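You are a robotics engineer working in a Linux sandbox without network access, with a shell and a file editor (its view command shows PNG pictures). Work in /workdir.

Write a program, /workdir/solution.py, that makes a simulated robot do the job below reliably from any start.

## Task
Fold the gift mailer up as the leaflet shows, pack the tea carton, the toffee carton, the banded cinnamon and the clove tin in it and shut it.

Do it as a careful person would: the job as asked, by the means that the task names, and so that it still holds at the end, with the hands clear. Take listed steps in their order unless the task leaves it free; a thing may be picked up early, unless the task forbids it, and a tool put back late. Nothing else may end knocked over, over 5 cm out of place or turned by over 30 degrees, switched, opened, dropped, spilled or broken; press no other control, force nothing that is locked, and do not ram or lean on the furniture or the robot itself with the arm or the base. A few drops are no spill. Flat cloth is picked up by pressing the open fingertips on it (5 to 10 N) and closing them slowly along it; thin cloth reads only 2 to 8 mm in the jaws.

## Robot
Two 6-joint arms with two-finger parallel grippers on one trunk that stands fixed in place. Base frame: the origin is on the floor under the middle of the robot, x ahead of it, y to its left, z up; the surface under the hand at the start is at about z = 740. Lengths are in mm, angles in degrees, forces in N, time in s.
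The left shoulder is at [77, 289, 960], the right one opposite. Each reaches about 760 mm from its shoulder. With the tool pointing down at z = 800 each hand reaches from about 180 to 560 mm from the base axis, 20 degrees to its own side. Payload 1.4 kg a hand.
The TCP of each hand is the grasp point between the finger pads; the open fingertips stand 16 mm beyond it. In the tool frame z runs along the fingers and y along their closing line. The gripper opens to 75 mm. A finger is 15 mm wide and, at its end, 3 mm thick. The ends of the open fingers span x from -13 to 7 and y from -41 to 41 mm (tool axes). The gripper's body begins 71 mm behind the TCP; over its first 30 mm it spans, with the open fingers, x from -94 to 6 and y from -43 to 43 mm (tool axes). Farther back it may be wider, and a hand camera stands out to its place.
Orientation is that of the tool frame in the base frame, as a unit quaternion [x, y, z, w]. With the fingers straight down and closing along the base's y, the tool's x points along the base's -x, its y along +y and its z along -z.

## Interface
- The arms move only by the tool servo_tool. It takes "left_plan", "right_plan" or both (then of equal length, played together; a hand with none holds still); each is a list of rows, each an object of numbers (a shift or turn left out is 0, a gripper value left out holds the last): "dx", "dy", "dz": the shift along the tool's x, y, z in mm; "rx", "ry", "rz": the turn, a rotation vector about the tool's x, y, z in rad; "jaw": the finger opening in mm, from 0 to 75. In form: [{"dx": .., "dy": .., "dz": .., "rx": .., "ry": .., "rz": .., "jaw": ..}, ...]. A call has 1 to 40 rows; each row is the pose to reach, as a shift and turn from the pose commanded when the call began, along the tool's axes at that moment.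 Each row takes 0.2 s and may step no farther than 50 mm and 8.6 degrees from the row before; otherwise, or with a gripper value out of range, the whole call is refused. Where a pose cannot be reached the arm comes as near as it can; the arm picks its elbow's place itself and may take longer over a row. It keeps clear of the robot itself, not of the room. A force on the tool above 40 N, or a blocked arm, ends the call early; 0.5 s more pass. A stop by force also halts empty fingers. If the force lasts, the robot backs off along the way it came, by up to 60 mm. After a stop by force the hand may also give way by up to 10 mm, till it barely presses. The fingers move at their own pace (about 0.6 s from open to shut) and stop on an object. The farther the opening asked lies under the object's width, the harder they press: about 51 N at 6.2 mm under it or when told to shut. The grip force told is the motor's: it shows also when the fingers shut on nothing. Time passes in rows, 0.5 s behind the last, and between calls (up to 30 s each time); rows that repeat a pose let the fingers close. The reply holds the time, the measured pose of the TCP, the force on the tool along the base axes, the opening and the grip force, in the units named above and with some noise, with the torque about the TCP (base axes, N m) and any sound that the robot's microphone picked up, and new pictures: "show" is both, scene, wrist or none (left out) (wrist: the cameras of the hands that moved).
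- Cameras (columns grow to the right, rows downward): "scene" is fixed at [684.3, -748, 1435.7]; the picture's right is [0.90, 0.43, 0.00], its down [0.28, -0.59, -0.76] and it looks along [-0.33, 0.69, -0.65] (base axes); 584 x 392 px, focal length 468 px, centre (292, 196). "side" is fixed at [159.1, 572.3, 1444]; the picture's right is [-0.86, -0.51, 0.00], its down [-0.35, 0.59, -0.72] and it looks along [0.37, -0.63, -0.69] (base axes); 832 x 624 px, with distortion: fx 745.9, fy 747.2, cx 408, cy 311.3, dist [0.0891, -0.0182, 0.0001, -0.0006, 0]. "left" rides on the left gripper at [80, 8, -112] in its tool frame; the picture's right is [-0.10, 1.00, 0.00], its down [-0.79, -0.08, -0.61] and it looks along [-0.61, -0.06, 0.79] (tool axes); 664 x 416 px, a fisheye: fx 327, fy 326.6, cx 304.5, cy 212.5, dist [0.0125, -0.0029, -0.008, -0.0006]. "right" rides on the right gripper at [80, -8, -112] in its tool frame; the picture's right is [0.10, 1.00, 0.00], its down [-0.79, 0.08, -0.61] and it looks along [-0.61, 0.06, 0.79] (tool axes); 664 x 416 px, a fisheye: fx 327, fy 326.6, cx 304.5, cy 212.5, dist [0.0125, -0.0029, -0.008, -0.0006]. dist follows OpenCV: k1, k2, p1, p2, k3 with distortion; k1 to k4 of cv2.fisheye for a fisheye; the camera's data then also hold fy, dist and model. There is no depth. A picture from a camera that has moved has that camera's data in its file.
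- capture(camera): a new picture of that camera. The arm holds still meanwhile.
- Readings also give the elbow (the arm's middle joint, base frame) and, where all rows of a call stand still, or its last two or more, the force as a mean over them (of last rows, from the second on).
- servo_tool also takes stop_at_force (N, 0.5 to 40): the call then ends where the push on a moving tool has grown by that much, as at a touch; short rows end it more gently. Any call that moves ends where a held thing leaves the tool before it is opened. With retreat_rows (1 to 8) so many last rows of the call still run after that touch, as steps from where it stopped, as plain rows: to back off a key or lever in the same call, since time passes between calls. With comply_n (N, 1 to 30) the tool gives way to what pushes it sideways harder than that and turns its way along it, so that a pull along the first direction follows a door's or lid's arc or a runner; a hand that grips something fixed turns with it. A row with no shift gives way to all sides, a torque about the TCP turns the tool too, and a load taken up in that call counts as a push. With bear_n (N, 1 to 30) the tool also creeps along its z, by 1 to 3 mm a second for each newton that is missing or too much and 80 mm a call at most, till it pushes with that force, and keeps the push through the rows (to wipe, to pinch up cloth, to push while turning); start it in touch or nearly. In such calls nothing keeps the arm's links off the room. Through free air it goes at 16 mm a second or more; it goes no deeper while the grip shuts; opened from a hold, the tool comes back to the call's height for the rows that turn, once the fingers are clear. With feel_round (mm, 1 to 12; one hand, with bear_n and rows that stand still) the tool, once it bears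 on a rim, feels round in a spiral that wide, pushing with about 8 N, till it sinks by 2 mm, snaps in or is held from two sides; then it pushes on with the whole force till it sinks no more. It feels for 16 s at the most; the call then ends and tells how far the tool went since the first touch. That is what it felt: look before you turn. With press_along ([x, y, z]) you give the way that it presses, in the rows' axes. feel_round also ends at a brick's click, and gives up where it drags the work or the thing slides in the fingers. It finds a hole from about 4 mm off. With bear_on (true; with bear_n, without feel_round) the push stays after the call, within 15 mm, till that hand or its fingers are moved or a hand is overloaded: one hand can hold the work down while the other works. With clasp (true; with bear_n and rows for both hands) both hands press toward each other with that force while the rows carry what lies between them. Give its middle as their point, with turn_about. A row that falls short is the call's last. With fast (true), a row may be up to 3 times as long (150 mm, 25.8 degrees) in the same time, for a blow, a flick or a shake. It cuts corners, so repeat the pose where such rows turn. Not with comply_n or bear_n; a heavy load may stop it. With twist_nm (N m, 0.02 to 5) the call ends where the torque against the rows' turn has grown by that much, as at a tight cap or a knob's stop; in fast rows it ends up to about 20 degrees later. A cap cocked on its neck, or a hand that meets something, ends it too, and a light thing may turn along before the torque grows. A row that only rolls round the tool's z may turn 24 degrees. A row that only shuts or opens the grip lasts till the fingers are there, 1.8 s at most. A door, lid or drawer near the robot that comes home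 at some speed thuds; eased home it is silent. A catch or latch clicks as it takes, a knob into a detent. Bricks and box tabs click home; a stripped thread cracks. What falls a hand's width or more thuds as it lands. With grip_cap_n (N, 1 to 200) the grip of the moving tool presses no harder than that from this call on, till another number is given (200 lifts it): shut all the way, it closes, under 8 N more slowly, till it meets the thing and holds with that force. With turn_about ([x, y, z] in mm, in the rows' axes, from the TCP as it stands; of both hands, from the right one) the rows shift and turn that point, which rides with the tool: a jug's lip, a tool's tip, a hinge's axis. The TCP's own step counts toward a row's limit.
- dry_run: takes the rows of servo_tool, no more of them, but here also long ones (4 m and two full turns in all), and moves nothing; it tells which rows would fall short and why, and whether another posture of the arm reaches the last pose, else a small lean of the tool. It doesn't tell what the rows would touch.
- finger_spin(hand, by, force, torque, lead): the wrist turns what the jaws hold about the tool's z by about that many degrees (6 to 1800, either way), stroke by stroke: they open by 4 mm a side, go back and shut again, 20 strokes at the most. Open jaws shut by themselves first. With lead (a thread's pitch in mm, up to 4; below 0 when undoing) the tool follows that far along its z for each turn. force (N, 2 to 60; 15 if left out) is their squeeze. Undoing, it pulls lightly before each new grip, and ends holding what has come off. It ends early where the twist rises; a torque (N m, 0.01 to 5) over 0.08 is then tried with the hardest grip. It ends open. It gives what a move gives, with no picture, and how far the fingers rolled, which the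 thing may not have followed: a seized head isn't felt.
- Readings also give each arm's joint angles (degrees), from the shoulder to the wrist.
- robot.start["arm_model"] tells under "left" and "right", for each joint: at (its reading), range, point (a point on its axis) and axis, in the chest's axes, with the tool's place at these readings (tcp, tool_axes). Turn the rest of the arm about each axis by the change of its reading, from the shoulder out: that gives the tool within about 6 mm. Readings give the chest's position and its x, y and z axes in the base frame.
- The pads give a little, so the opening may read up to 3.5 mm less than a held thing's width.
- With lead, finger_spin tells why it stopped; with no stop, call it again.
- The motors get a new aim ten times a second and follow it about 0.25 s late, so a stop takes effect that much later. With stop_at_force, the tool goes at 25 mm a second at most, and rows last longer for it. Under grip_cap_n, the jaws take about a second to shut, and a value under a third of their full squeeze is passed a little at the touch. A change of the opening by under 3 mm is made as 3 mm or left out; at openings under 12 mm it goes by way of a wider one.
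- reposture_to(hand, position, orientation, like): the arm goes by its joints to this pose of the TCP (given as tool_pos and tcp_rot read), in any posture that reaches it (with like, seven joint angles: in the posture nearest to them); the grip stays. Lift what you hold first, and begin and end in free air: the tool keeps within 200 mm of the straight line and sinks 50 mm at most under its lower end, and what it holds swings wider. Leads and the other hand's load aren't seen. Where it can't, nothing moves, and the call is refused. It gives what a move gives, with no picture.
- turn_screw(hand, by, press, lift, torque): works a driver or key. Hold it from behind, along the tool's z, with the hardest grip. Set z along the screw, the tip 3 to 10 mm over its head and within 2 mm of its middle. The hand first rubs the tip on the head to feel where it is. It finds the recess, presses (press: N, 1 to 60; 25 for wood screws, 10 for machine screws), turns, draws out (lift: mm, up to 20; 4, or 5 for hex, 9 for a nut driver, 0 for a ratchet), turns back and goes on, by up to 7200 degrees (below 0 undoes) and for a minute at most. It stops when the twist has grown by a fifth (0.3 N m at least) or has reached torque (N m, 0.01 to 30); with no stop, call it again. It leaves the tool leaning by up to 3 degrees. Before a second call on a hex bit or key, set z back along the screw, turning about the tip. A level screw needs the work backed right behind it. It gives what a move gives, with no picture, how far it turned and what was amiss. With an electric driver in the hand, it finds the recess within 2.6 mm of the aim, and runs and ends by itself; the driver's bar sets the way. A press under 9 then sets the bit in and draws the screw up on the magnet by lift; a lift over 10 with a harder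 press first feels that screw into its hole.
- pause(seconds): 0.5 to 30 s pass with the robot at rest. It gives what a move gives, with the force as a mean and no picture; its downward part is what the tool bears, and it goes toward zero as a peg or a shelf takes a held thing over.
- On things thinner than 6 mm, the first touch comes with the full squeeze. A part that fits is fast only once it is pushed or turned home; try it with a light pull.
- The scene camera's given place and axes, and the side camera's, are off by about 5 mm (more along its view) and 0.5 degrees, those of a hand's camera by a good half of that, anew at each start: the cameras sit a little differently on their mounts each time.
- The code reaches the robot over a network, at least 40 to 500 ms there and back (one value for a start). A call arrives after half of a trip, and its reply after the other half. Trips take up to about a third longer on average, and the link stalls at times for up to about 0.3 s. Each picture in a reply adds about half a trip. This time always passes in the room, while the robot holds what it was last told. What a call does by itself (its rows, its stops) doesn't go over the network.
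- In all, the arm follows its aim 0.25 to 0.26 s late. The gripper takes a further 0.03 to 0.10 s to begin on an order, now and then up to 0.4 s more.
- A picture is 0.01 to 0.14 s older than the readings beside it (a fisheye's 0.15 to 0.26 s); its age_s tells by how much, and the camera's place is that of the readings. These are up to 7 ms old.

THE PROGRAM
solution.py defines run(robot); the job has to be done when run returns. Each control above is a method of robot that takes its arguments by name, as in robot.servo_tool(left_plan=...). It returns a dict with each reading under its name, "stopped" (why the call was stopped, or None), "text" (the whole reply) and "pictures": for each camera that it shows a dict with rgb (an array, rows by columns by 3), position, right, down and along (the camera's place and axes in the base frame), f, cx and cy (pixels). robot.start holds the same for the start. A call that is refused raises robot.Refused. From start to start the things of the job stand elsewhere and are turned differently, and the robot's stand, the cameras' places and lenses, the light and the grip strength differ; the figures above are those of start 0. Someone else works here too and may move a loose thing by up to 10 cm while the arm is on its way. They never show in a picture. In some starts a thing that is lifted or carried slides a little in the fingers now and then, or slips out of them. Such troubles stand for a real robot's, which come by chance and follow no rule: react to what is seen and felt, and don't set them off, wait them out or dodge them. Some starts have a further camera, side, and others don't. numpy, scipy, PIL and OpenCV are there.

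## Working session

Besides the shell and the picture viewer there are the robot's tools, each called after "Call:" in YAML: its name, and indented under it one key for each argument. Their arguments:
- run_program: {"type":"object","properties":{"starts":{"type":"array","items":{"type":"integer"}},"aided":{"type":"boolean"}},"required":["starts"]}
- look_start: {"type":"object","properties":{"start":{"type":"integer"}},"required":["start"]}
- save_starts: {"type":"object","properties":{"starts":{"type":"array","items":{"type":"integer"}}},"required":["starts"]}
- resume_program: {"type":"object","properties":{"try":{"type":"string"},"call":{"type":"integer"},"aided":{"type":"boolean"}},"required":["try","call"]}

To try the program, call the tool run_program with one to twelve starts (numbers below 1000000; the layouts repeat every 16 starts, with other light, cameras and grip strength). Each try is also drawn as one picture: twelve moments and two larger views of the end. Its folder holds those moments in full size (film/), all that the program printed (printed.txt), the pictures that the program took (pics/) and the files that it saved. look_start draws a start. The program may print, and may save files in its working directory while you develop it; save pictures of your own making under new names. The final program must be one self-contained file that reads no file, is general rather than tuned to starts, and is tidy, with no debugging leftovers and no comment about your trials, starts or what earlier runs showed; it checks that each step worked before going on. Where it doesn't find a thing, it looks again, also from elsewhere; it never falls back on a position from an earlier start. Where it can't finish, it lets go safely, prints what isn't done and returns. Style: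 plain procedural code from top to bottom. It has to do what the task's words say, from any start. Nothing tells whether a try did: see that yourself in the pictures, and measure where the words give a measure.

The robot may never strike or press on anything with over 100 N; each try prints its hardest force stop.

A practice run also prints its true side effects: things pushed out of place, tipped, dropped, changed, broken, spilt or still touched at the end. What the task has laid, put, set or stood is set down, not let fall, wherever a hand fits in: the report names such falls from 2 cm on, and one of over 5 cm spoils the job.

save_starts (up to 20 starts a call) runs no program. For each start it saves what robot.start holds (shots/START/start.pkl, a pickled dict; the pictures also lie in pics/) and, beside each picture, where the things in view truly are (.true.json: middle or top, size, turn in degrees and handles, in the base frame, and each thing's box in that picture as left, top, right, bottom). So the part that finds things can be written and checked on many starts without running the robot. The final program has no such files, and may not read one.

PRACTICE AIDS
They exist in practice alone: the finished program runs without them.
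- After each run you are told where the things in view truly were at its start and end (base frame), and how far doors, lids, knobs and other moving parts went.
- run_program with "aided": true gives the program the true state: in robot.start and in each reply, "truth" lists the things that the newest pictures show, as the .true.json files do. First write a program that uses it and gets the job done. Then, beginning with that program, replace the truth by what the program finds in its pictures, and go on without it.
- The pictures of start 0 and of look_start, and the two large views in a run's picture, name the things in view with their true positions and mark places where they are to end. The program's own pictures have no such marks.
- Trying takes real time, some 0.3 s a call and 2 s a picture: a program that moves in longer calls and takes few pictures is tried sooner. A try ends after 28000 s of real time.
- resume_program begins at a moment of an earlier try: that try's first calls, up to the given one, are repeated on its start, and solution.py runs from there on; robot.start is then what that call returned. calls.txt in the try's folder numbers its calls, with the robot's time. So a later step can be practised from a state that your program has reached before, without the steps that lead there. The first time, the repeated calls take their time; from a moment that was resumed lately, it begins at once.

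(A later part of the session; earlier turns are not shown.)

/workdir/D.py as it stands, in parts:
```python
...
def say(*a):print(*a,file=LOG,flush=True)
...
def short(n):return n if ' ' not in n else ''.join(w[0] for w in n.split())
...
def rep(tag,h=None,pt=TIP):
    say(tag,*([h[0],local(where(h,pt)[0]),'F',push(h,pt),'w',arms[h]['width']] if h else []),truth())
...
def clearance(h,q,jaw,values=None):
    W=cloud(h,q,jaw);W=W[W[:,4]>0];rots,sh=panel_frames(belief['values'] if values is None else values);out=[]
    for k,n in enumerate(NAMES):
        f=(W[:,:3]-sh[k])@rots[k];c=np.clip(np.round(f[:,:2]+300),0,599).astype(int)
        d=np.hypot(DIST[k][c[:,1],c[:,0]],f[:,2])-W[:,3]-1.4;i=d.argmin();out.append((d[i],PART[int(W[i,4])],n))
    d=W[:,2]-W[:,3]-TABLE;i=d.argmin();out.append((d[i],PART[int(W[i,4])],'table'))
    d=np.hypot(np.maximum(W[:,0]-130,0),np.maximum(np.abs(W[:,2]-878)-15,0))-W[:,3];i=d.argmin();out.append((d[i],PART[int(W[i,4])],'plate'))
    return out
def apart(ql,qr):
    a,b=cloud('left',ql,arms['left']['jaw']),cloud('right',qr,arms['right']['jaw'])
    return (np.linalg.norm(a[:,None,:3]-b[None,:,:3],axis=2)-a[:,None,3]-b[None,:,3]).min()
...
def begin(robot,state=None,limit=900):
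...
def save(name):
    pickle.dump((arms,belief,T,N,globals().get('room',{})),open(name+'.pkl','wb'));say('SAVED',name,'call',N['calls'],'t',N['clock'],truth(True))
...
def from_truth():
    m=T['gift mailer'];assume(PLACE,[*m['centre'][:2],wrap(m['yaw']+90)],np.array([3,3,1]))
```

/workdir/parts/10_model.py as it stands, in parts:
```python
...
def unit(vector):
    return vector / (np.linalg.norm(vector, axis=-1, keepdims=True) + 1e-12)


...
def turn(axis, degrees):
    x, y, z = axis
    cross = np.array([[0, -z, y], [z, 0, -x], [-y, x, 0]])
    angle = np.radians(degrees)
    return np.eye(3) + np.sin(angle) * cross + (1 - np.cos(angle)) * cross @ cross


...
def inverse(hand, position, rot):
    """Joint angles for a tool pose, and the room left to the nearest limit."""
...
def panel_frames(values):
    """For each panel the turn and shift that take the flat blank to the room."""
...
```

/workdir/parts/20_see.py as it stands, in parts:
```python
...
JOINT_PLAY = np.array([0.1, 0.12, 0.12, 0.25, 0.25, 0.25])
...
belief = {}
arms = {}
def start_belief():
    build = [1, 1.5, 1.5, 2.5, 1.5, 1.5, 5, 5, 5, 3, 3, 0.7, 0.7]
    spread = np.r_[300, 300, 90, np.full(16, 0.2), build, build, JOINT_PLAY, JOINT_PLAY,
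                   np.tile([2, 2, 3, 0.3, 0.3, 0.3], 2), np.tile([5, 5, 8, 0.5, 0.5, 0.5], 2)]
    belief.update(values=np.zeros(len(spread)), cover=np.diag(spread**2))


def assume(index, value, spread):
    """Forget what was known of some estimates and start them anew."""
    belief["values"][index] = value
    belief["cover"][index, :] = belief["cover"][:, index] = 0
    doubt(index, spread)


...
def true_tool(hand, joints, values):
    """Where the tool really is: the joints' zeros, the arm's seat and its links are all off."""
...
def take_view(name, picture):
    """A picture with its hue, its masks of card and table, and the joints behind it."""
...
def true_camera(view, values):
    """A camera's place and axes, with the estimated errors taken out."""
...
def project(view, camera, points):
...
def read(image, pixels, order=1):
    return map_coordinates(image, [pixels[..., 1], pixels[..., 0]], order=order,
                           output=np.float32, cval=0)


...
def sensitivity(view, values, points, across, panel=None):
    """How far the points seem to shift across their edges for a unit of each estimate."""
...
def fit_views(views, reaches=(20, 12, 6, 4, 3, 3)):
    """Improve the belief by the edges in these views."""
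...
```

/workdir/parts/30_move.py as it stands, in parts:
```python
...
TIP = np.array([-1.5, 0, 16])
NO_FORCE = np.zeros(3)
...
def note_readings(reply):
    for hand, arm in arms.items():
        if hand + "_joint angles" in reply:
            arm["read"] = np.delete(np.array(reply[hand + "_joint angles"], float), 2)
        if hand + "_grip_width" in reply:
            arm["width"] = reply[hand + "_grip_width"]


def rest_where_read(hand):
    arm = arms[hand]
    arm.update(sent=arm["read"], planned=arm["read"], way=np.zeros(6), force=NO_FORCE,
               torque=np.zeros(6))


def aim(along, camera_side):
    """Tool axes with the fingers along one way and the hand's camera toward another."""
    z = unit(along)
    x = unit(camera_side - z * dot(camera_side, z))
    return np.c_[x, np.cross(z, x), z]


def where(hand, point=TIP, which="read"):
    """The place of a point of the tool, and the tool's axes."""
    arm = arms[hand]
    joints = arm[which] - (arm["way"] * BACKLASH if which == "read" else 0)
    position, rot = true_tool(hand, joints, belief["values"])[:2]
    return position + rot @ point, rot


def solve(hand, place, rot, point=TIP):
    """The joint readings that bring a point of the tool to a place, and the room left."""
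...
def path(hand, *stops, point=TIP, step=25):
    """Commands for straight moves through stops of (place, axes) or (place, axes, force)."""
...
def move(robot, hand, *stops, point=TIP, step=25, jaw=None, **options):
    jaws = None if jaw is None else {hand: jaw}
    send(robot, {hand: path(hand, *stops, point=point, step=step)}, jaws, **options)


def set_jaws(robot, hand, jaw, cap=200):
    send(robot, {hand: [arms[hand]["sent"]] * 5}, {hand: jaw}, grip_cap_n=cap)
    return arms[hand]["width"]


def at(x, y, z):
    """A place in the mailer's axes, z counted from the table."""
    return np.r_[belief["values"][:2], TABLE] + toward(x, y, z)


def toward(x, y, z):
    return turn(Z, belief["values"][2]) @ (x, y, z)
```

```bash
cd /workdir; cat D.py solution.py L.py show.py last.sh
```

```text
# dev harness: wraps the robot, logs, checks clearances, saves state
import glob,pickle,signal,time,os
for _f in sorted(glob.glob('/workdir/parts/[0-8]*.py')):exec(compile(open(_f).read(),_f,'exec'))
from scipy.ndimage import distance_transform_edt
from scipy.spatial import cKDTree
np.set_printoptions(precision=1,suppress=True,linewidth=200)
LOG=open('log.txt','w');T={};N={'calls':0,'pics':0,'clock':0}
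def say(*a):print(*a,file=LOG,flush=True)
ALIAS={'front':'front wall','back':'back wall','tuck':'tuck flap','outer':'outer wall','top':'wall top','inner':'inner wall','wing':'lid wing'}
def tname(n):return 'gift mailer '+' '.join(n.split()[:-1]+[ALIAS.get(n.split()[-1],n.split()[-1])])
def short(n):return n if ' ' not in n else ''.join(w[0] for w in n.split())
def truth(est=False):
    if 'gift mailer' not in T:return 'est '+str(belief['values'][:3])+' '.join(f"{short(n)}={belief['values'][i]:.0f}" for n,i in CREASE.items() if abs(belief['values'][i])>1.5)
    m=T['gift mailer'];v=belief['values']
    s=f"[{m['centre'][0]:.0f} {m['centre'][1]:.0f} {wrap(m['yaw']+90):.0f}"+(f" t{m['tilt']}" if m['tilt'] else '')+']'+(str(v[:3]) if est else '')
    for n,i in CREASE.items():
        t=T.get(tname(n))
        if t and (abs(t['now'])>1.5 or est and abs(v[i])>1.5):s+=f" {short(n)}={t['now']:.0f}"+('' if t['n']==N['calls'] else '?')+(f"/{v[i]:.0f}" if est else '')
    return s
def local(p):return turn(Z,-belief['values'][2])@(p-at(0,0,0))
def push(h,pt=TIP):
    a=arms[h];p,R,ps,ax=forward(h,a['read']);J=np.cross(ax,p+R@pt-ps)/1000;w=1/(FRICTION*STIFFNESS)
    return turn(Z,-belief['values'][2])@np.linalg.lstsq(J*w[:,None],(a['sent']-a['read']-.7*a['way']*FRICTION)*STIFFNESS*w,rcond=None)[0]
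def rep(tag,h=None,pt=TIP):
    say(tag,*([h[0],local(where(h,pt)[0]),'F',push(h,pt),'w',arms[h]['width']] if h else []),truth())
DIST=[distance_transform_edt(BLANK[::2,::2]!=k).astype(np.float32) for k in range(len(NAMES))]
def cloud(h,q,jaw):
    P=[]
    for d in np.arange(0,88,7.):
        x0=np.interp(d,[0,56,66,87],[-8,-55,-85,-94]);t=np.interp(d,[0,25,76,87],[2.5,5,24,5])
        for x in np.linspace(x0,6,int((6-x0)/10)+2):
            P+=[(x,s*(jaw/2+y),16-d,0,d>20) for s in(1,-1) for y in(0,t)]
    P+=[(x,y,z,0,2) for x in np.linspace(-94,6,9) for y in np.linspace(-43,43,8) for z in(-71,-101)]
    P+=[(-44,0,z,33,2) for z in(-110,-130,-150,-170)]+[(90,8*SIDE[h],-122,22,3)]+[(x,0,-135,7,3) for x in(0,20,40,60)]
    P=np.array(P,float);p,R,ps,ax,_=true_tool(h,q,belief['values']);W=np.c_[p+P[:,:3]@R.T,P[:,3:]]
    for a,b,r in((5,3,36),(3,2,32)):W=np.r_[W,[np.r_[ps[a]+(ps[b]-ps[a])*t,r,4] for t in np.linspace(0,1,5 if a==5 else 9)]]
    return W
PART=['tip','finger','body','cam','arm']
def clearance(h,q,jaw,values=None):
    W=cloud(h,q,jaw);W=W[W[:,4]>0];rots,sh=panel_frames(belief['values'] if values is None else values);out=[]
    for k,n in enumerate(NAMES):
        f=(W[:,:3]-sh[k])@rots[k];c=np.clip(np.round(f[:,:2]+300),0,599).astype(int)
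        d=np.hypot(DIST[k][c[:,1],c[:,0]],f[:,2])-W[:,3]-1.4;i=d.argmin();out.append((d[i],PART[int(W[i,4])],n))
    d=W[:,2]-W[:,3]-TABLE;i=d.argmin();out.append((d[i],PART[int(W[i,4])],'table'))
    d=np.hypot(np.maximum(W[:,0]-130,0),np.maximum(np.abs(W[:,2]-878)-15,0))-W[:,3];i=d.argmin();out.append((d[i],PART[int(W[i,4])],'plate'))
    return out
def apart(ql,qr):
    a,b=cloud('left',ql,arms['left']['jaw']),cloud('right',qr,arms['right']['jaw'])
    return (np.linalg.norm(a[:,None,:3]-b[None,:,:3],axis=2)-a[:,None,3]-b[None,:,3]).min()
class Wrap:
    def __init__(s,r):s.r=r;s.start=r.start;s.Refused=r.Refused;s.note(r.start)
    def note(s,r):
        N['clock']=r.get('clock',N['clock'])
        for t in r.get('truth',[]):T[t['name']]=dict(t,n=N['calls'])
        return r
    def __getattr__(s,k):
        def f(**kw):
            r=getattr(s.r,k)(**kw);N['calls']+=1
            if r['stopped'] or 'short' in r['text']:say('!!',k,r['stopped'],r['text'][:260].replace('\n',' '))
            return s.note(r)
        return f
def begin(robot,state=None,limit=900):
    signal.alarm(limit)
    if state:
        st=pickle.load(open(state if state[0]=='/' else glob.glob(f'/workdir/runs/{state}.pkl')[0],'rb'))
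        arms.update(st[0]);belief.update(st[1]);T.update(st[2]);N.update(st[3])
        if len(st)>4 and 'room' in globals():room.update(st[4])
    robot=Wrap(robot)
    if not state:
        start_belief()
        for h in SIDE:arms[h]=dict(jaw=75.)
        note_readings(robot.start)
        for h in SIDE:rest_where_read(h)
    return robot
def save(name):
    pickle.dump((arms,belief,T,N,globals().get('room',{})),open(name+'.pkl','wb'));say('SAVED',name,'call',N['calls'],'t',N['clock'],truth(True))
def overlay(view,reach=3):
    v=belief['values'];cam=true_camera(view,v);im=(255*(view['rgb'][...,::-1]/255.)**.8).astype(np.uint8).copy()
    pn,p,a,fr=visible_edges(v,cam[0])
    for q in project(view,cam,p):cv2.circle(im,tuple(np.int32(q*4+.5)),2,(0,0,255),-1,shift=2)
    pn,p,a,ms,ns,sc=match_edges(view,v,reach)
    for q,m in zip(project(view,cam,p),ms*sc):cv2.circle(im,tuple(np.int32(q*4+.5)),3,(0,255,0) if abs(m)<1.2 else (0,255,255),-1,shift=2)
    return im
_fit=fit_views
def fit_views(views,*a,**k):
    st=pickle.dumps((belief,arms,T));r=_fit(views,*a,**k)
    for v in views:
        if 'id' not in v:
            N['pics']+=1;v['id']=N['pics']
            pickle.dump(({k:w for k,w in v.items() if k not in('hue','light','card','table')},st),open(f"v{v['id']:03d}.pk",'wb'))
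        cv2.imwrite(f"o{v['id']:03d}_{v['name']}.jpg",overlay(v))
    say('  fit',[f"{v['id']}{v['name'][:2]}" for v in views],r[0],round(r[1],2),truth(True));return r
def from_truth():
    m=T['gift mailer'];assume(PLACE,[*m['centre'][:2],wrap(m['yaw']+90)],np.array([3,3,1]))
import sys; sys.path.insert(0,'/workdir')
from D import *
def look(robot,*names,reaches=(20,12,6,4,3,3)):
    vs=[]
    for n in names:
        r=robot.capture(camera=n);note_readings(r)
        if n in SIDE:assume(PLAY[n],0,JOINT_PLAY)
        vs.append(take_view(n,r['pictures'][n]))
    fit_views(vs,reaches);return vs
def run(robot):
    robot=begin(robot,limit=400);from_truth()
    Rh={h:aim(toward(.35,-.25*s,-1),toward(-1,.5*s,0)) for h,s in SIDE.items()}
    for k,(u,v,z) in enumerate([(-20,140,130),(0,140,40)]):
        send(robot,{h:path(h,(at(u,v*s,z),Rh[h]),step=40) for h,s in SIDE.items()},dict(left=0,right=0))
        look(robot,'left','right',reaches=(40,30,20,12,6,4,3,3))
    save('a')
    P={h:at(0,140*s,3) for h,s in SIDE.items()}
    F=8
    send(robot,{h:path(h,(P[h],Rh[h]),(P[h],Rh[h],-F*Z),step=10) for h in SIDE});rep('dn','left');rep('dn','right')
    for d in(10,20,30,40,60,80):
        send(robot,{h:path(h,(P[h]-d*X,Rh[h],-F*Z),step=8) for h in SIDE});rep(d,'left');rep(d,'right')
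    P={h:P[h]-80*X for h in SIDE};c=(P['left']+P['right'])/2
    for a in(5,10,15,20,25,0,-10,0):
        send(robot,{h:path(h,(c+turn(Z,a)@(P[h]-c),Rh[h],-F*Z),step=8) for h in SIDE});rep(a,'left');rep(a,'right')
import glob
for _f in sorted(glob.glob('/workdir/parts/[12]*.py')):exec(compile(open(_f).read(),_f,'exec'))
np.set_printoptions(precision=2,suppress=True,linewidth=200)
def overlay(view,reach=3):
    v=belief['values'];cam=true_camera(view,v);im=(255*(view['rgb'][...,::-1]/255.)**.8).astype(np.uint8).copy()
    pn,p,a,fr=visible_edges(v,cam[0])
    for q in project(view,cam,p):cv2.circle(im,tuple(np.int32(q*4+.5)),2,(0,0,255),-1,shift=2)
    pn,p,a,ms,ns,sc=match_edges(view,v,reach)
    for q,m in zip(project(view,cam,p),ms*sc):cv2.circle(im,tuple(np.int32(q*4+.5)),4,(0,255,0) if abs(m)<1.2 else (0,255,255),-1,shift=2)
    return im
def grid(ims,cols,f='/tmp/g.png',W=664):
    H=W*416//664;o=[]
    for im in ims:
        k=min(W/im.shape[1],H/im.shape[0]);im=cv2.resize(im,None,fx=k,fy=k,interpolation=cv2.INTER_AREA);c=np.zeros((H,W,3),np.uint8);c[:im.shape[0],:im.shape[1]]=im[:H,:W];o.append(c)
    while len(o)%cols:o.append(o[0]*0)
    cv2.imwrite(f,np.vstack([np.hstack(o[i:i+cols]) for i in range(0,len(o),cols)]))
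import sys,glob,cv2,numpy as np
# usage: show.py RUN(or -1) cols name...   names: pics ids or film ids (f03)
d=sorted(glob.glob('/workdir/runs/*'))[int(sys.argv[1])] if sys.argv[1][0]=='-' else glob.glob(f'/workdir/runs/{sys.argv[1]}*')[0]
cols=int(sys.argv[2]);fs=[]
allp=sorted(glob.glob(d+'/pics/*.png'))
for n in sys.argv[3:]:
    if n[0]=='f':fs+=sorted(glob.glob(d+f'/film/{n[1:]}*.png'))
    elif n[0]=='L':fs+=allp[-int(n[1:]):]
    elif n[0]=='D':fs+=sorted(glob.glob(d+f'/{n[1:]}*.jpg'))
    else:fs+=sorted(glob.glob(d+f'/pics/{n}*.png'))
W=min(664,1992//cols);H=W*416//664;ims=[]
for f in fs:
    im=cv2.imread(f);k=min(W/im.shape[1],H/im.shape[0]);im=cv2.resize(im,None,fx=k,fy=k,interpolation=cv2.INTER_AREA);im=(255*(im/255.)**.8).astype(np.uint8)
    c=np.zeros((H,W,3),np.uint8);c[:im.shape[0],:im.shape[1]]=im[:H,:W];cv2.putText(c,f.split('/')[-1][:-4],(3,14),0,.5,(0,255,255),1);ims.append(c)
while len(ims)%cols:ims.append(ims[0]*0)
cv2.imwrite('/tmp/g.png',np.vstack([np.hstack(ims[i:i+cols]) for i in range(0,len(ims),cols)]))
d=$(ls -d /workdir/runs/* | tail -1); echo $d; cat $d/log.txt | cut -c1-220 | tail -${1:-80}
```

View /workdir/start0/pics/000_side.png

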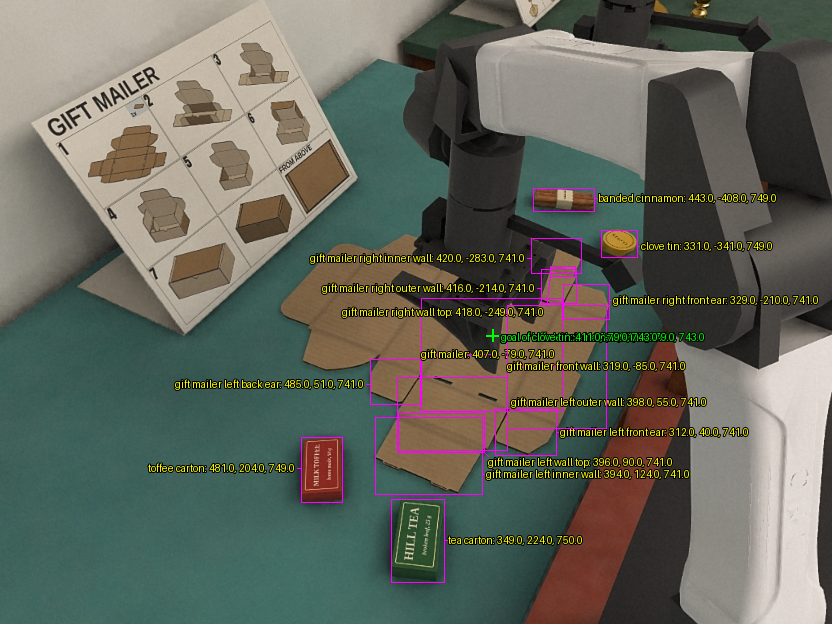

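View /workdir/start0/pics/000_scene.png

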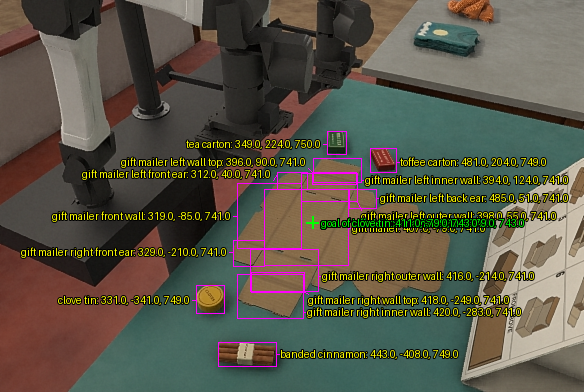

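```bash
cd /workdir; python3 - <<'E'
import json,glob
for s in range(16):
    T={}
    for f in glob.glob(f'shots/{s}/pics/*.true.json'):
        d=json.load(open(f))
        L=d if isinstance(d,list) else d.get('things',d)
        for t in L:T[t['name']]=t
    if s==0:print([k for k in T]);print(T['gift mailer'])
    o=[]
    for k,t in T.items():
        if k.startswith('gift mailer ') :continue
        c=t.get('centre',t.get('top'))
        o.append(f"{k.split()[0][:4]}{k.split()[-1][:2]} {c[0]:.0f},{c[1]:.0f},{(t.get('yaw',0)+(90 if k=='gift mailer' else 0)+180)%360-180:.0f}")
    print(s,len(glob.glob(f'shots/{s}/pics/*.true.json')),' | '.join(sorted(o)))
E
```

```text
['gift mailer', 'tea carton', 'gift mailer inside', 'toffee carton', 'banded cinnamon', 'clove tin', 'gift mailer left front ear', 'gift mailer left wall top', 'gift mailer left inner wall', 'gift mailer left outer wall', 'gift mailer right front ear', 'gift mailer left back ear', 'gift mailer right outer wall', 'gift mailer right wall top', 'gift mailer right inner wall', 'gift mailer front wall']
{'name': 'gift mailer', 'centre': [407.0, -79.0, 741.0], 'size': [206.0, 113.0, 3.0], 'yaw': -86.0, 'tilt': 0, 'foot_top_z': [740.0, 743.0], 'box': [79, 106, 258, 224]}
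0 4 bandci 443,-408,21 | clovti 331,-341,-28 | giftma 407,-79,4 | teaca 349,224,-67 | toffca 481,204,-55
1 4 bandci 613,-562,-70 | clovti 661,-360,131 | giftma 431,-209,22 | teaca 558,156,133 | toffca 676,64,-121
2 4 bandci 357,-393,93 | clovti 326,-230,-151 | giftma 384,66,-32 | teaca 286,285,60 | toffca 575,330,11
3 4 bandci 297,-472,49 | clovti 294,-359,86 | giftma 444,-171,-66 | teaca 413,346,39 | toffca 295,170,19
4 4 bandci 339,-291,128 | clovti 448,-308,89 | giftma 456,-7,2 | teaca 565,373,68 | toffca 311,275,109
5 4 bandci 490,-255,65 | clovti 661,-160,-55 | giftma 356,-14,31 | teaca 345,368,-62 | toffca 510,261,28
6 4 bandci 322,-471,111 | clovti 409,-537,78 | giftma 573,-241,-164 | teaca 610,124,88 | toffca 339,155,-32
7 4 bandci 393,-352,-138 | clovti 589,-178,63 | giftma 339,65,19 | teaca 547,317,-1 | toffca 419,434,-57
8 4 bandci 317,-309,25 | clovti 328,-389,-161 | giftma 328,-11,-20 | teaca 238,322,132 | toffca 463,426,165
9 4 bandci 482,-303,-121 | clovti 382,-392,-144 | giftma 247,-82,-4 | teaca 313,345,81 | toffca 308,219,25
10 4 bandci 360,-338,104 | clovti 532,-465,-7 | giftma 492,-68,173 | teaca 439,275,-55 | toffca 566,339,73
11 4 bandci 315,-328,1 | clovti 451,-244,107 | giftma 406,49,-43 | teaca 333,302,-142 | toffca 528,308,-179
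12 4 bandci 714,-328,122 | clovti 404,-321,-129 | giftma 465,66,-18 | teaca 321,214,174 | toffca 457,351,-58
13 4 bandci 360,-445,122 | clovti 253,-290,-156 | giftma 307,-25,30 | teaca 235,311,-104 | toffca 422,292,-119
14 4 bandci 445,-424,-157 | clovti 619,-329,170 | giftma 425,-103,-20 | teaca 629,51,-93 | toffca 483,215,141
15 4 bandci 384,-386,-40 | clovti 611,-399,102 | giftma 475,-156,69 | teaca 421,172,80 | toffca 297,303,57
```

```bash
cd /workdir; ls runs; ls runs/015*; cat runs/015*/log.txt | cut -c1-200 | tail -40; cat runs/015*/solution.py 2>/dev/null; grep -n "def apex" -A28 dev.py
```

```text
002_start0
003_start0
004_start0
005_start0
006_start0
007_start0
008_start0
009_start0
010_start0
011_start0
012_start0
013_start0
014_start0
015_start0
016_start20
016_start4
016_start8
017_start20
017_start4
018_start4
calls.txt
film
film.png
log.txt
pics
printed.txt
solution.py
dn [ -52.    -0.8 -128.8   -3.1] [  2.9 -13.1] 74.4 0.0 [406.0, -79.0, 741.0]-86.0 t0  0.0
top [ -57.7   -4.8 -134.5   -5.6] [  0.9 -28.4] 74.4 0.0 [406.0, -79.0, 741.0]-86.0 t0  0.0
tilt [ -58.2   -3.2 -134.7   -4.6] [  0.4 -23.6] 74.1 0.1 [406.0, -79.0, 742.0]-86.0 t0  0.0
shut [ -63.5   -3.3 -131.9   -4.5] [  0.2 -22.6] 66.0 9.0 [402.0, -79.0, 742.0]-87.0 t0  0.1
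0 [ -63.7   -2.9 -131.7   -4.2] [ -1. -23.] 65.7 6.4 [402.0, -79.0, 742.0]-87.0 t0  0.1
3 [ -61.3   -3.4 -129.4   -2. ] [ -0.1 -27.9] 65.7 5.6 [402.0, -79.0, 741.0]-87.0 t0 fw=2 2.5
6 [ -60.1   -3.3 -127.7    1.6] [ -0.1 -28.3] 65.4 10.5 [402.0, -79.0, 741.0]-87.0 t0 fw=6 5.9
9 [ -59.9   -3.5 -127.2    4.3] [ -0.6 -27. ] 65.4 10.1 [402.0, -79.0, 741.0]-87.0 t0 fw=9 8.6
12 [ -59.3   -3.4 -125.9    8. ] [ -0.6 -28. ] 65.1 9.1 [402.0, -79.0, 741.0]-87.0 t0 fw=12 12.0
15 [ -58.6   -3.3 -124.6   10.9] [ -0.8 -25.8] 65.1 8.4 [402.0, -79.0, 741.0]-87.0 t0 fw=15 14.8
20 [ -59.    -3.7 -123.1   16.4] [ -0.8 -25.2] 64.8 7.5 [402.0, -79.0, 741.0]-87.0 t0 fw=20 20.4
25 [ -58.9   -3.8 -120.4   21.7] [ -0.8 -25.5] 64.2 9.9 [402.0, -79.0, 741.0]-87.0 t0 fw=26 25.9
30 [ -58.1   -4.3 -117.1   25.9] [ -0.8 -24.6] 63.9 7.3 [402.0, -79.0, 741.0]-87.0 t0 fw=31 31.0
40 [ -62.9   -4.8 -111.4   33. ] [ -0. -23.] 59.1 9.7 [403.0, -79.0, 741.0]-87.0 t0 fw=40 39.5
import sys; sys.path.insert(0,'/workdir')
from dev import *
def rotv(a,deg):return Rot.from_rotvec(np.asarray(a)*np.radians(deg)).as_matrix()
def run(robot):
    begin(robot,'/workdir/s0.pkl');o,u,v=frame();h='right'
    RL=aim(-Z-.6*v-.1*u,v)
    go('left',(o+30*u+40*v+30*Z,RL),(o+10*u+160*v+100*Z,RL))
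    RR=aim(-Z+.04*u,-v);sg=np.sign(RR[:,1]@u)
    top=np.array([-1.5,sg*38.7,16]);edge=np.array([-1.5,-sg*38.7,16]);mid=TIP
    def rep(tag):
        r=G['r'];w=r[h+'_grip_width']/2+1.2
        a,R=pose(h,np.array([-1.5,sg*w,16]));b=pose(h,np.array([-1.5,-sg*w,16]))[0];f=force(h,top)
        say(tag,np.array([(a-o)@u,a[2]-740,(b-o)@u,b[2]-740]),np.array([f@u,f[2]]),r[h+'_grip_width'],r[h+'_grasp_force'],angles(),G['truth']['front wall']['now'])
    c=o-40*v-(119.3+6-37.5)*u
    go(h,(c+25*Z,RR),jaw=75,hold=3)
    go(h,(c+1*Z,RR),(c+1*Z,RR,-12*Z),step=10);rep('dn')
    p,R=pose(h,top)
    go(h,(p,R,-12*Z),(p,R,-25*Z),pt=np.array([-1.5,sg*38.7,16]));rep('top')
    R=rotv(v,-1)@R
    go(h,(p,R,-25*Z),pt=top);rep('tilt')
    go(h,(p,R,-25*Z),pt=top,jaw=50,grip_cap_n=10,hold=5);rep('shut')
    shot(h)
    w=G['r'][h+'_grip_width']/2+1.2;top=np.array([-1.5,sg*w,16]);p,R=pose(h,top)
    for a in(0,3,6,9,12,15,20,25,30,40):
        go(h,(p,rotv(v,a)@R,-25*Z),pt=top);rep(a)
    shot('right');shot('scene')
88:def apex(rgb,uv):
89-    c=np.int32(uv);g=rgb[c[1]-24:c[1]+26,c[0]-24:c[0]+25].max(2).astype(float)
90-    dark=np.percentile(g[-8:],20);light=np.percentile(g[:12],50)
91-    a=np.clip((light-g)/(light-dark+1e-6)*1.6-.3,0,1)
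92-    n,lab=cv2.connectedComponents((a>.5).astype(np.uint8));k=np.bincount(lab[-1],minlength=n)[1:].argmax()+1
93-    a*=cv2.dilate((lab==k).astype(np.uint8),np.ones((3,3)));w=a.sum(1)
94-    y=np.interp(30,np.cumsum(w)+1e-6*np.arange(len(w)),np.arange(len(w))+.5)
95-    wt=np.clip(y-(np.arange(len(w))-.5),0,1)[:,None]*a
96-    yy,xx=np.indices(a.shape)
97-    return np.array([(wt*xx).sum(),(wt*yy).sum()])/wt.sum()+c-24
98-def mount(h,cam,r):
99-    p=np.array(r[h+'_tool_pos']);R=Rot.from_quat(r[h+'_tcp_rot']).as_matrix()
100-    T=np.array([[5.,-38.9,15],[5,38.9,15]]);uv=np.array([apex(cam['rgb'],project(cam,p+R@t)) for t in T])
101-    s=least_squares(lambda d:np.r_[(project(cam,p+(T+d)@R.T)-uv).ravel(),d/20],np.zeros(3))
102-    return s.x,uv,s.fun[:4]
```

```bash
cd /workdir; python3 show.py 018 2 L2; cat runs/018*/log.txt | cut -c1-160 | head -24
```

```text
  fit ['1le', '2ri'] 815 0.27 [456 -7 2][457.4  -7.2   2.2]
  fit ['3le', '4ri'] 809 0.3 [456 -7 2][457.7  -7.3   2.1]
SAVED a call 6 t 4.3 [456 -7 2][457.7  -7.3   2.1]
dn l [ -2.3 141.7   3.2] F [ 0.2 -0.2 -8.6] w 0.0 [456 -7 2]
dn r [  -1.3 -141.3    9.3] F [  1.5   1.1 -12.4] w 0.0 [456 -7 2]
10 l [ -3.1 141.6   2.5] F [-1.1  0.4 -6.2] w 0.0 [456 -7 2]
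10 r [  -2.  -142.     9.1] F [  0.2   0.9 -10.1] w 0.0 [456 -7 2]
20 l [ -6.7 141.4   2.3] F [-2.7  0.6 -3.4] w 0.0 [455 -7 3]
20 r [  -3.6 -141.2    9.2] F [-1.3  0.6 -8.1] w 0.0 [455 -7 3]
30 l [-17.8 141.8   3.1] F [-2.8  0.4 -3.3] w 0.0 [446 -6 4]
30 r [ -10.3 -140.4    9. ] F [-2.3  0.3 -6.5] w 0.0 [446 -6 4]
40 l [-29.  142.6   2.5] F [-2.8  0.4 -3. ] w 0.0 [438 -6 4]
40 r [ -19.8 -139.9    8.7] F [-2.2  0.3 -6.7] w 0.0 [438 -6 4]
60 l [-48.8 143.2   2.5] F [-2.3  0.3 -3.9] w 0.0 [421 -6 4]
60 r [ -37.6 -139.8    8.8] F [-2.5  0.2 -6.3] w 0.0 [421 -6 4]
80 l [-70.8 144.7   2.8] F [-2.1  0.  -4.2] w 0.0 [402 -6 4]
80 r [ -59.5 -138.5    8.5] F [-2.8  0.4 -5.5] w 0.0 [402 -6 4]
5 l [-80.2 144.7   2.3] F [-2.5 -0.1 -3.8] w 0.0 [399 -5 5]
5 r [ -58.8 -138.3    8.1] F [  0.1   0.9 -10.7] w 0.0 [399 -5 5]
10 l [-92.6 144.7   2.2] F [-3.   0.  -2.5] w 0.0 [397 -5 6]
10 r [ -57.5 -137.3    8.4] F [  1.9   1.4 -13.7] w 0.0 [397 -5 6]
15 l [-106.   143.4    2.2] F [-2.9 -0.  -2.3] w 0.0 [395 -4 7]
15 r [ -56.5 -137.1    8. ] F [  3.1   1.8 -15.5] w 0.0 [395 -4 7]
20 l [-117.5  140.9    2.4] F [-2.9 -0.6 -3. ] w 0.0 [393 -4 8]
```

View /tmp/g.png

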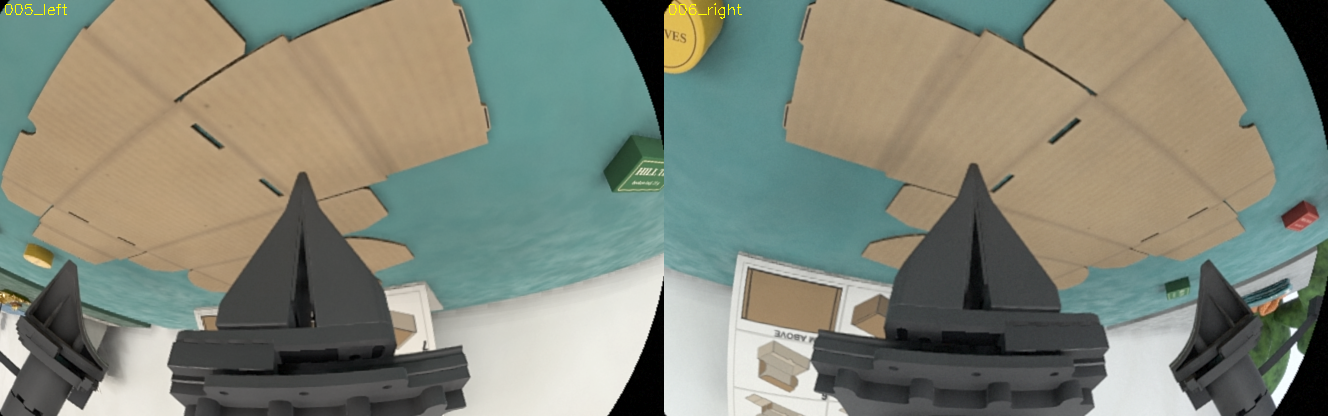

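```bash
cd /workdir; cat >> parts/20_see.py <<'E'


def measure(table, miss, noise):
    """Improve the belief by measurements with these sensitivities."""
    cover = belief["cover"]
    gain = cover @ table.T @ np.linalg.inv(table @ cover @ table.T + noise**2 * np.eye(len(miss)))
    belief.update(values=belief["values"] + gain @ miss, cover=cover - gain @ table @ cover)


def find_fingertip(view, pixel):
    """The middle of the topmost part of the dark finger near a pixel."""
    column, row = np.int32(pixel) - 24
    patch = view["rgb"][row:row + 50, column:column + 49].max(axis=2).astype(float)
    dark, light = np.percentile(patch[-8:], 20), np.percentile(patch[:12], 50)
    share = np.clip((light - patch) / (light - dark + 1e-6) * 1.6 - 0.3, 0, 1)
    count, labels = cv2.connectedComponents(np.uint8(share > 0.5))
    if count < 2 or light < dark + 25:
        return None
    finger = labels == np.bincount(labels[-1], minlength=count)[1:].argmax() + 1
    share *= cv2.dilate(np.uint8(finger), np.ones((3, 3)))
    above = np.cumsum(share.sum(axis=1)) - share.sum(axis=1)
    share *= np.clip((30 - above) / (share.sum(axis=1) + 1e-6), 0, 1)[:, None]
    middle = np.tensordot(np.indices(share.shape)[::-1], share) / share.sum()
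    return middle + (column, row) if middle[1] > 5 else None


def fit_fingertips(view):
    """Learn how a hand's camera sits from where it sees the open fingertips."""
    values = belief["values"]
    position, rot = true_tool(view["name"], view["joints"], values)[:2]
    camera = true_camera(view, values)
    tables, misses = [], []
    for point in position + np.array([[5, -38.9, 15], [5, 38.9, 15]]) @ rot.T:
        pixel = project(view, camera, point)
        seen = find_fingertip(view, pixel)
        if seen is None:
            return False
        across = aim(point - camera[0], camera[1][:, 0]).T[:2]
        misses.append(np.linalg.solve((project(view, camera, point + across) - pixel).T,
                                      seen - pixel))
        tables.append(sensitivity(view, values, np.array([point, point]), across))
    table, miss = np.vstack(tables), np.concatenate(misses)
    if miss @ np.linalg.solve(table @ belief["cover"] @ table.T + 0.09 * np.eye(4), miss) > 20:
        return False
    measure(table, miss, 0.3)
    return True
E
cat > /tmp/t1.py <<'E'
import sys,pickle,os;sys.path.insert(0,'/workdir');os.chdir('/tmp')
from D import *
for s in range(16):
    st=pickle.load(open(f'/workdir/shots/{s}/start.pkl','rb'))
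    start_belief()
    for h in SIDE:arms[h]=dict(jaw=75.)
    note_readings(st)
    o=[]
    for h in SIDE:
        rest_where_read(h);v=take_view(h,st['pictures'][h]);a=fit_fingertips(v);m=belief['values'][MOUNT[h]].copy();b=fit_fingertips(v)
        o+=[a,m[:3],belief['values'][MOUNT[h]][:3]]
    print(s,*o)
E
python3 /tmp/t1.py
```

```text
0 True [-0.6 -1.8 11.7] [-0.6 -1.8 11.7] True [ 2.9  1.5 -0.8] [ 2.9  1.6 -0.9]
1 False [0. 0. 0.] [0. 0. 0.] True [-1.1 -0.1  1.4] [-1.1 -0.1  1.4]
2 True [-1.7 -0.1  0.9] [-1.7 -0.1  0.9] True [-0.2  0.1 -0.3] [-0.2  0.1 -0.3]
3 True [-0.1 -1.4  0.9] [-0.1 -1.4  0.9] True [-1.1  2.4 -0.7] [-1.1  2.4 -0.7]
4 True [-0.1  0.1  4.6] [-0.1  0.1  4.7] True [-1.5  4.7  0.8] [-1.5  4.7  0.9]
5 True [ 2.2 -0.1  1.3] [ 2.2 -0.1  1.4] True [2.1 1.7 3.9] [2.2 1.6 4.4]
6 True [ 2.5 -0.7  3.5] [ 2.5 -0.7  3.7] True [0.9 2.5 0.3] [0.9 2.6 0.3]
7 True [ 1.9 -0.9  6.6] [ 1.9 -0.9  6.7] True [ 0.7  0.3 -0.1] [ 0.8  0.3 -0.1]
8 True [ 1.4 -2.2 -1. ] [ 1.4 -2.2 -1. ] True [-0.3 -0.9 -1.4] [-0.3 -0.9 -1.5]
9 True [ 3.8 -0.5  1.1] [ 3.8 -0.5  1.1] True [ 1.7 -0.1 -0.8] [ 1.7 -0.1 -0.8]
10 False [0. 0. 0.] [0. 0. 0.] True [ 1.6 -0.5  1.6] [ 1.6 -0.5  1.7]
11 True [-2.  -1.6  8.2] [-2.  -1.6  8.3] True [-2.   2.5  3.4] [-2.   2.5  3.5]
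12 True [0.9 1.3 1.5] [0.9 1.3 1.5] True [ 0.4 -1.7 -0.2] [ 0.4 -1.7 -0.1]
13 True [-1.6  0.5  4.9] [-1.6  0.4  5. ] True [-1.1  1.   1.1] [-1.1  1.1  1.1]
14 True [-1.7 -2.6 -4.9] [-1.8 -2.6 -5.1] True [-2.   1.8  5.8] [-2.   1.7  5.8]
15 True [ 0.9 -1.8  2.8] [ 0.9 -1.8  2.9] True [ 1.8  1.1 -6.3] [ 1.9  1.2 -6.7]
```

```bash
cd /workdir; cat > /tmp/t1.py <<'E'
import sys,pickle,os;sys.path.insert(0,'/workdir');os.chdir('/tmp')
from D import *
rows=[]
for s in (0,1,4,7,10,11,14,15):
    st=pickle.load(open(f'/workdir/shots/{s}/start.pkl','rb'))
    start_belief()
    for h in SIDE:arms[h]=dict(jaw=75.)
    note_readings(st)
    o=[]
    for h in SIDE:
        rest_where_read(h);v=take_view(h,st['pictures'][h]);val=belief['values']
        p,R=true_tool(h,v['joints'],val)[:2];cam=true_camera(v,val)
        for pt in p+np.array([[5,-38.9,15],[5,38.9,15]])@R.T:
            px=project(v,cam,pt);se=find_fingertip(v,px);c=np.int32(px)-24
            im=cv2.resize(v['rgb'][c[1]:c[1]+50,c[0]:c[0]+49,::-1].copy(),None,fx=3,fy=3,interpolation=cv2.INTER_NEAREST)
            cv2.circle(im,tuple(np.int32((px-c+.5)*3)),2,(0,0,255),-1)
            if se is not None:cv2.circle(im,tuple(np.int32((se-c+.5)*3)),2,(0,255,0),-1)
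            o.append(im)
    rows.append(np.hstack(o))
cv2.imwrite('/tmp/g.png',np.hstack([np.vstack(rows[:4]),np.vstack(rows[4:])]))
E
python3 /tmp/t1.py
```

```text
(no output)
```

View /tmp/g.png

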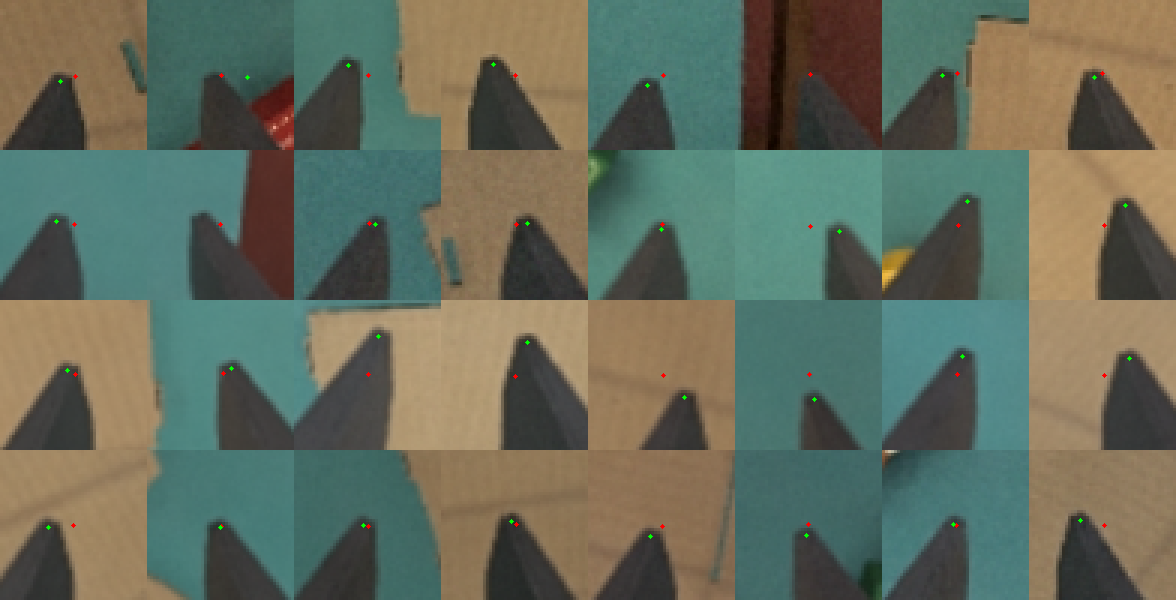

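```bash
cd /workdir; python3 - <<'E'
s=open('parts/20_see.py').read()
s=s.replace('''    patch = view["rgb"][row:row + 50, column:column + 49].max(axis=2).astype(float)
''','''    window = np.s_[row:row + 50, column:column + 49]
    patch = view["rgb"][window].max(axis=2).astype(float)
''')
s=s.replace('''    share *= cv2.dilate(np.uint8(finger), np.ones((3, 3)))
''','''    plain = view["card"][window] | view["table"][window]
    if (plain | finger).mean() < 0.9 or finger[:3].any() or not 120 < finger.sum() < 1000:
        return None
    share *= cv2.dilate(np.uint8(finger), np.ones((3, 3)))
''')
s=s.replace('''    middle = np.tensordot(np.indices(share.shape)[::-1], share) / share.sum()
    return middle + (column, row) if middle[1] > 5 else None
''','''    return np.tensordot(np.indices(share.shape)[::-1], share) / share.sum() + (column, row)
''')
s=s.replace("np.tile([2, 2, 3, 0.3, 0.3, 0.3], 2)","np.tile([2, 2, 4, 0.3, 0.3, 0.3], 2)")
open('parts/20_see.py','w').write(s)
E
cat >> parts/30_move.py <<'E'


def on(panel, point, crease=None, angle=0):
    """Where a point of the flat blank is now, or would be with one crease at this angle."""
    values = belief["values"].copy()
    if crease:
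        values[CREASE[crease]] = angle
    rots, shifts = panel_frames(values)
    return rots[NAMES.index(panel)] @ point + shifts[NAMES.index(panel)]


def tool(along, camera_side):
    """Tool axes from two ways in the mailer's axes."""
    return aim(toward(*along), toward(*camera_side))


def fingertip(hand, rot, way):
    """The tip, in the tool's axes, of the finger that stands farther along a way."""
    return TIP + Y * np.sign(rot[:, 1] @ way) * (arms[hand]["width"] / 2 + 1.2)


def look(robot, *names, reaches=(20, 12, 6, 4, 3, 3)):
    views = []
    for name in names:
        reply = robot.capture(camera=name)
        note_readings(reply)
        views.append(take_view(name, reply["pictures"][name]))
        if name in SIDE:
            assume(PLAY[name], 0, JOINT_PLAY)
            if arms[name]["width"] > 74 and not arms[name].get("calibrated"):
                arms[name]["calibrated"] = fit_fingertips(views[-1])
    fit_views(views, reaches)
    return views
E
cat > parts/50_fold.py <<'E'


# ----------------------------------------------------------------- folding

def hold_down(robot, hand, place, rot, force, jaw):
    move(robot, hand, (place + 60 * Z, rot), (place + 12 * Z, rot), jaw=jaw, step=35)
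    move(robot, hand, (place, rot), (place, rot, -force * Z), step=8)


def lift_off(robot, hand, height=60, jaw=None):
    place, rot = where(hand, which="planned")
    move(robot, hand, (place, rot), (place + height * Z, rot), jaw=jaw)


def peel(robot, hand, panel, edge, camera_side, angle):
    """Raise a flat panel: one finger bears behind its crease, the other rolls its edge up."""
    out = toward(*PANELS[panel][1])
    rot = aim(-Z - 0.04 * out, toward(*camera_side))
    move(robot, hand, (on(panel, edge) - 31.5 * out + 25 * Z, rot), jaw=75, step=35, settle=2)
    look(robot, hand)
    place = on(panel, edge) - 31.5 * out
    move(robot, hand, (place, rot), (place, rot, -12 * Z), step=10)
    point = fingertip(hand, rot, -out)
    place, rot = where(hand, point)
    hinge = np.cross(out, Z)
    move(robot, hand, (place, rot, -25 * Z), (place, turn(hinge, -1) @ rot, -25 * Z), point=point)
    width = set_jaws(robot, hand, 50, cap=10)
    point = fingertip(hand, rot, -out)
    place, rot = where(hand, point)
    stops = [(place, turn(hinge, part) @ rot, -25 * Z) for part in np.linspace(0, angle, 16)]
    move(robot, hand, *stops, point=point)
    place, rot = stops[-1][:2]
    move(robot, hand, (place, rot), point=point)
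    set_jaws(robot, hand, 75)
    move(robot, hand, (place + 15 * Z + 5 * out, rot), (place + 70 * Z, turn(hinge, -angle) @ rot),
         point=point)
    return width
E
cat > F.py <<'E'
# offline kinematic stand-in for the robot: logs reach and clearances
import sys,os;sys.path.insert(0,'/workdir');os.chdir('/tmp')
import D
from D import *
D.LOG=sys.stdout
REC=[]
_cmd=D.command
def command(hand,joints,force=NO_FORCE,point=TIP):
    c=_cmd(hand,joints,force,point);PL[c.tobytes()]=joints;return c
PL={};D.command=command
def send(robot,plans,jaws=None,settle=1,**o):
    n=max(map(len,plans.values()))
    for i in range(n):
        for h,p in plans.items():
            a=arms[h];c=p[min(i,len(p)-1)];a['sent']=c;a['read']=PL.get(c.tobytes(),a['read']);a['jaw']=(jaws or {}).get(h,a['jaw']);a['width']=a['jaw'] if 'grip_cap_n' not in o or o['grip_cap_n']>100 else robot.width(h,a['jaw'])
        for h in plans:
            q=arms[h]['read'];r=np.minimum(q-JOINT_LOW,JOINT_HIGH-q);rs=np.minimum(arms[h]['sent']-JOINT_LOW,JOINT_HIGH-arms[h]['sent'])
            REC.append((h,r.min(),r.argmin()+1,robot.clear and clearance(h,q,arms[h]['width']),robot.clear and min(apart(arms['left']['read'],arms['right']['read']),apart(arms['left']['sent'],arms['right']['sent']))))
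    robot.rows+=n+settle;robot.calls+=1
D.send=send
def look(robot,*names,**k):robot.pics+=len(names);return []
D.look=look
class Fake:
    def __init__(s,x,y,yaw,clear=True,**cr):
        s.rows=s.calls=s.pics=0;s.clear=clear;start_belief();belief['values'][:3]=x,y,yaw;REC.clear()
        for n,a in cr.items():
            for k in CREASE:
                if short(k)==n:belief['values'][CREASE[k]]=a
        for h,g in SIDE.items():
            q=inverse(h,np.array([300,280*g,950.]),TOOL_DOWN)[0];arms[h]=dict(jaw=75.,width=75.,read=q);rest_where_read(h)
    def width(s,h,j):return 66 if j==50 else max(j,2.5)
def report(tag,skip=(),lim=12):
    for h in SIDE:
        R=[r for r in REC if r[0]==h]
        if not R:continue
        m=min(R,key=lambda r:r[1]);s=f'{tag} {h[0]} n={len(R)} room {m[1]:.0f}(J{m[2]})'
        if R[0][3]:
            s+=f' apart {min(r[4] for r in R):.0f}'
            for k in range(len(R[0][3])):
                i=min(range(len(R)),key=lambda i:R[i][3][k][0]);d,p,n=R[i][3][k]
                if d<lim and short(n) not in skip:s+=f' | {short(n)} {p} {d:.0f}@{i}'
        print(s)
    REC.clear()
E
cat > solution.py <<'E'
import sys; sys.path.insert(0,'/workdir')
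from D import *
def run(robot):
    robot=begin(robot,limit=600);from_truth()
    Rh={h:aim(toward(.35,-.25*s,-1),toward(-1,.5*s,0)) for h,s in SIDE.items()}
    for k,(u,v,z) in enumerate([(-20,140,130),(0,140,40)]):
        send(robot,{h:path(h,(at(u,v*s,z),Rh[h]),step=40) for h,s in SIDE.items()})
        look(robot,'left','right',reaches=(40,30,20,12,6,4,3,3));say([(arms[h].get('calibrated'),belief['values'][MOUNT[h]]) for h in SIDE])
    P={h:at(0,140*s,3) for h,s in SIDE.items()}
    F=14;mu=.3
    send(robot,{h:path(h,(P[h]+10*Z,Rh[h]),step=20) for h in SIDE},dict(left=0,right=0))
    send(robot,{h:path(h,(P[h],Rh[h]),(P[h],Rh[h],-F*Z),step=10) for h in SIDE});rep('dn','left');rep('dn','right')
    c=(P['left']+P['right'])/2;last=P
    for d,a in((20,0),(40,0),(60,0),(60,5),(60,10),(60,20),(60,30),(60,15),(60,0),(60,-2)):
        Q={h:c-d*X+turn(Z,a)@(P[h]-c) for h in SIDE}
        send(robot,{h:path(h,(last[h],Rh[h],F*(mu*unit(Q[h]-last[h])-Z)),(Q[h],Rh[h],F*(mu*unit(Q[h]-last[h])-Z)),step=8) for h in SIDE});rep((d,a),'left');rep((d,a),'right');last=Q
    send(robot,{h:path(h,(Q[h],Rh[h]),(Q[h]+30*Z,Rh[h]),(Q[h]+130*Z,Rh[h])) for h in SIDE},dict(left=75,right=75))
    from_truth();look(robot,'left','right');save('a')
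    move(robot,'left',(at(0,200,130),Rh['left']))
    w=peel(robot,'right','front',(-119.2,-40,0),(0,-1,0),42);rep(('peeled',w),'right')
    assume(CREASE['front'],19,6);look(robot,'right');save('b')
E
cat > /tmp/t2.py <<'E'
import sys;sys.path.insert(0,'/workdir')
from F import *
for x in(350,390,425):
    r=Fake(x,0,0)
    peel(r,'right','front',(-119.2,-40,0),(0,-1,0),42);report(f'peel{x}')
E
python3 /tmp/t2.py
```

```text
peel350 r n=80 room 6(J4) apart 157 | base finger 11@65Traceback (most recent call last):
  File "/tmp/t2.py", line 5, in <module>
    peel(r,'right','front',(-119.2,-40,0),(0,-1,0),42);report(f'peel{x}')
    ~~~~^^^^^^^^^^^^^^^^^^^^^^^^^^^^^^^^^^^^^^^^^^^^^^
  File "/workdir/parts/50_fold.py", line 31, in peel
    move(robot, hand, *stops, point=point)
    ~~~~^^^^^^^^^^^^^^^^^^^^^^^^^^^^^^^^^^
  File "/workdir/parts/30_move.py", line 132, in move
    send(robot, {hand: path(hand, *stops, point=point, step=step)}, jaws, **options)
                       ~~~~^^^^^^^^^^^^^^^^^^^^^^^^^^^^^^^^^^^^^^
  File "/workdir/parts/30_move.py", line 80, in path
    raise Trouble(f"the {hand} hand cannot reach {np.round(goal)}")
D.Trouble: the right hand cannot reach [338. -41. 743.]
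```

```bash
cd /workdir; cat > /tmp/t2.py <<'E'
import sys;sys.path.insert(0,'/workdir')
from F import *
for x in(350,390,425):
  r=Fake(x,0,0)
  for v in(-40,30,60):
    o=[]
    for lean in(0,10,20,30):
        R=aim(turn(X,lean)@-Z,-Y);pt=TIP+Y*np.sign(R[:,1]@X)*34;best=-1
        for a in range(0,80,2):
            q,room=inverse('right',at(-52,v,3)-turn(Y,a)@R@pt,turn(Y,a)@R)
            if room<3:break
            best=a
        o.append(f"{best}(J{np.minimum(q-JOINT_LOW,JOINT_HIGH-q).argmin()+1})")
    print(x,v,*o)
E
python3 /tmp/t2.py
```

```text
350 -40 40(J4) 46(J4) 52(J4) 58(J4)
350 30 32(J4) 42(J4) 50(J4) 58(J4)
350 60 28(J4) 38(J4) 48(J4) 56(J4)
390 -40 34(J4) 40(J4) 46(J4) 52(J4)
390 30 26(J4) 34(J4) 42(J4) 50(J4)
390 60 20(J4) 30(J4) 40(J4) 50(J4)
425 -40 28(J4) 34(J4) 40(J4) 46(J4)
425 30 20(J4) 28(J4) 36(J4) 44(J4)
425 60 14(J4) 24(J4) 34(J4) 42(J4)
```

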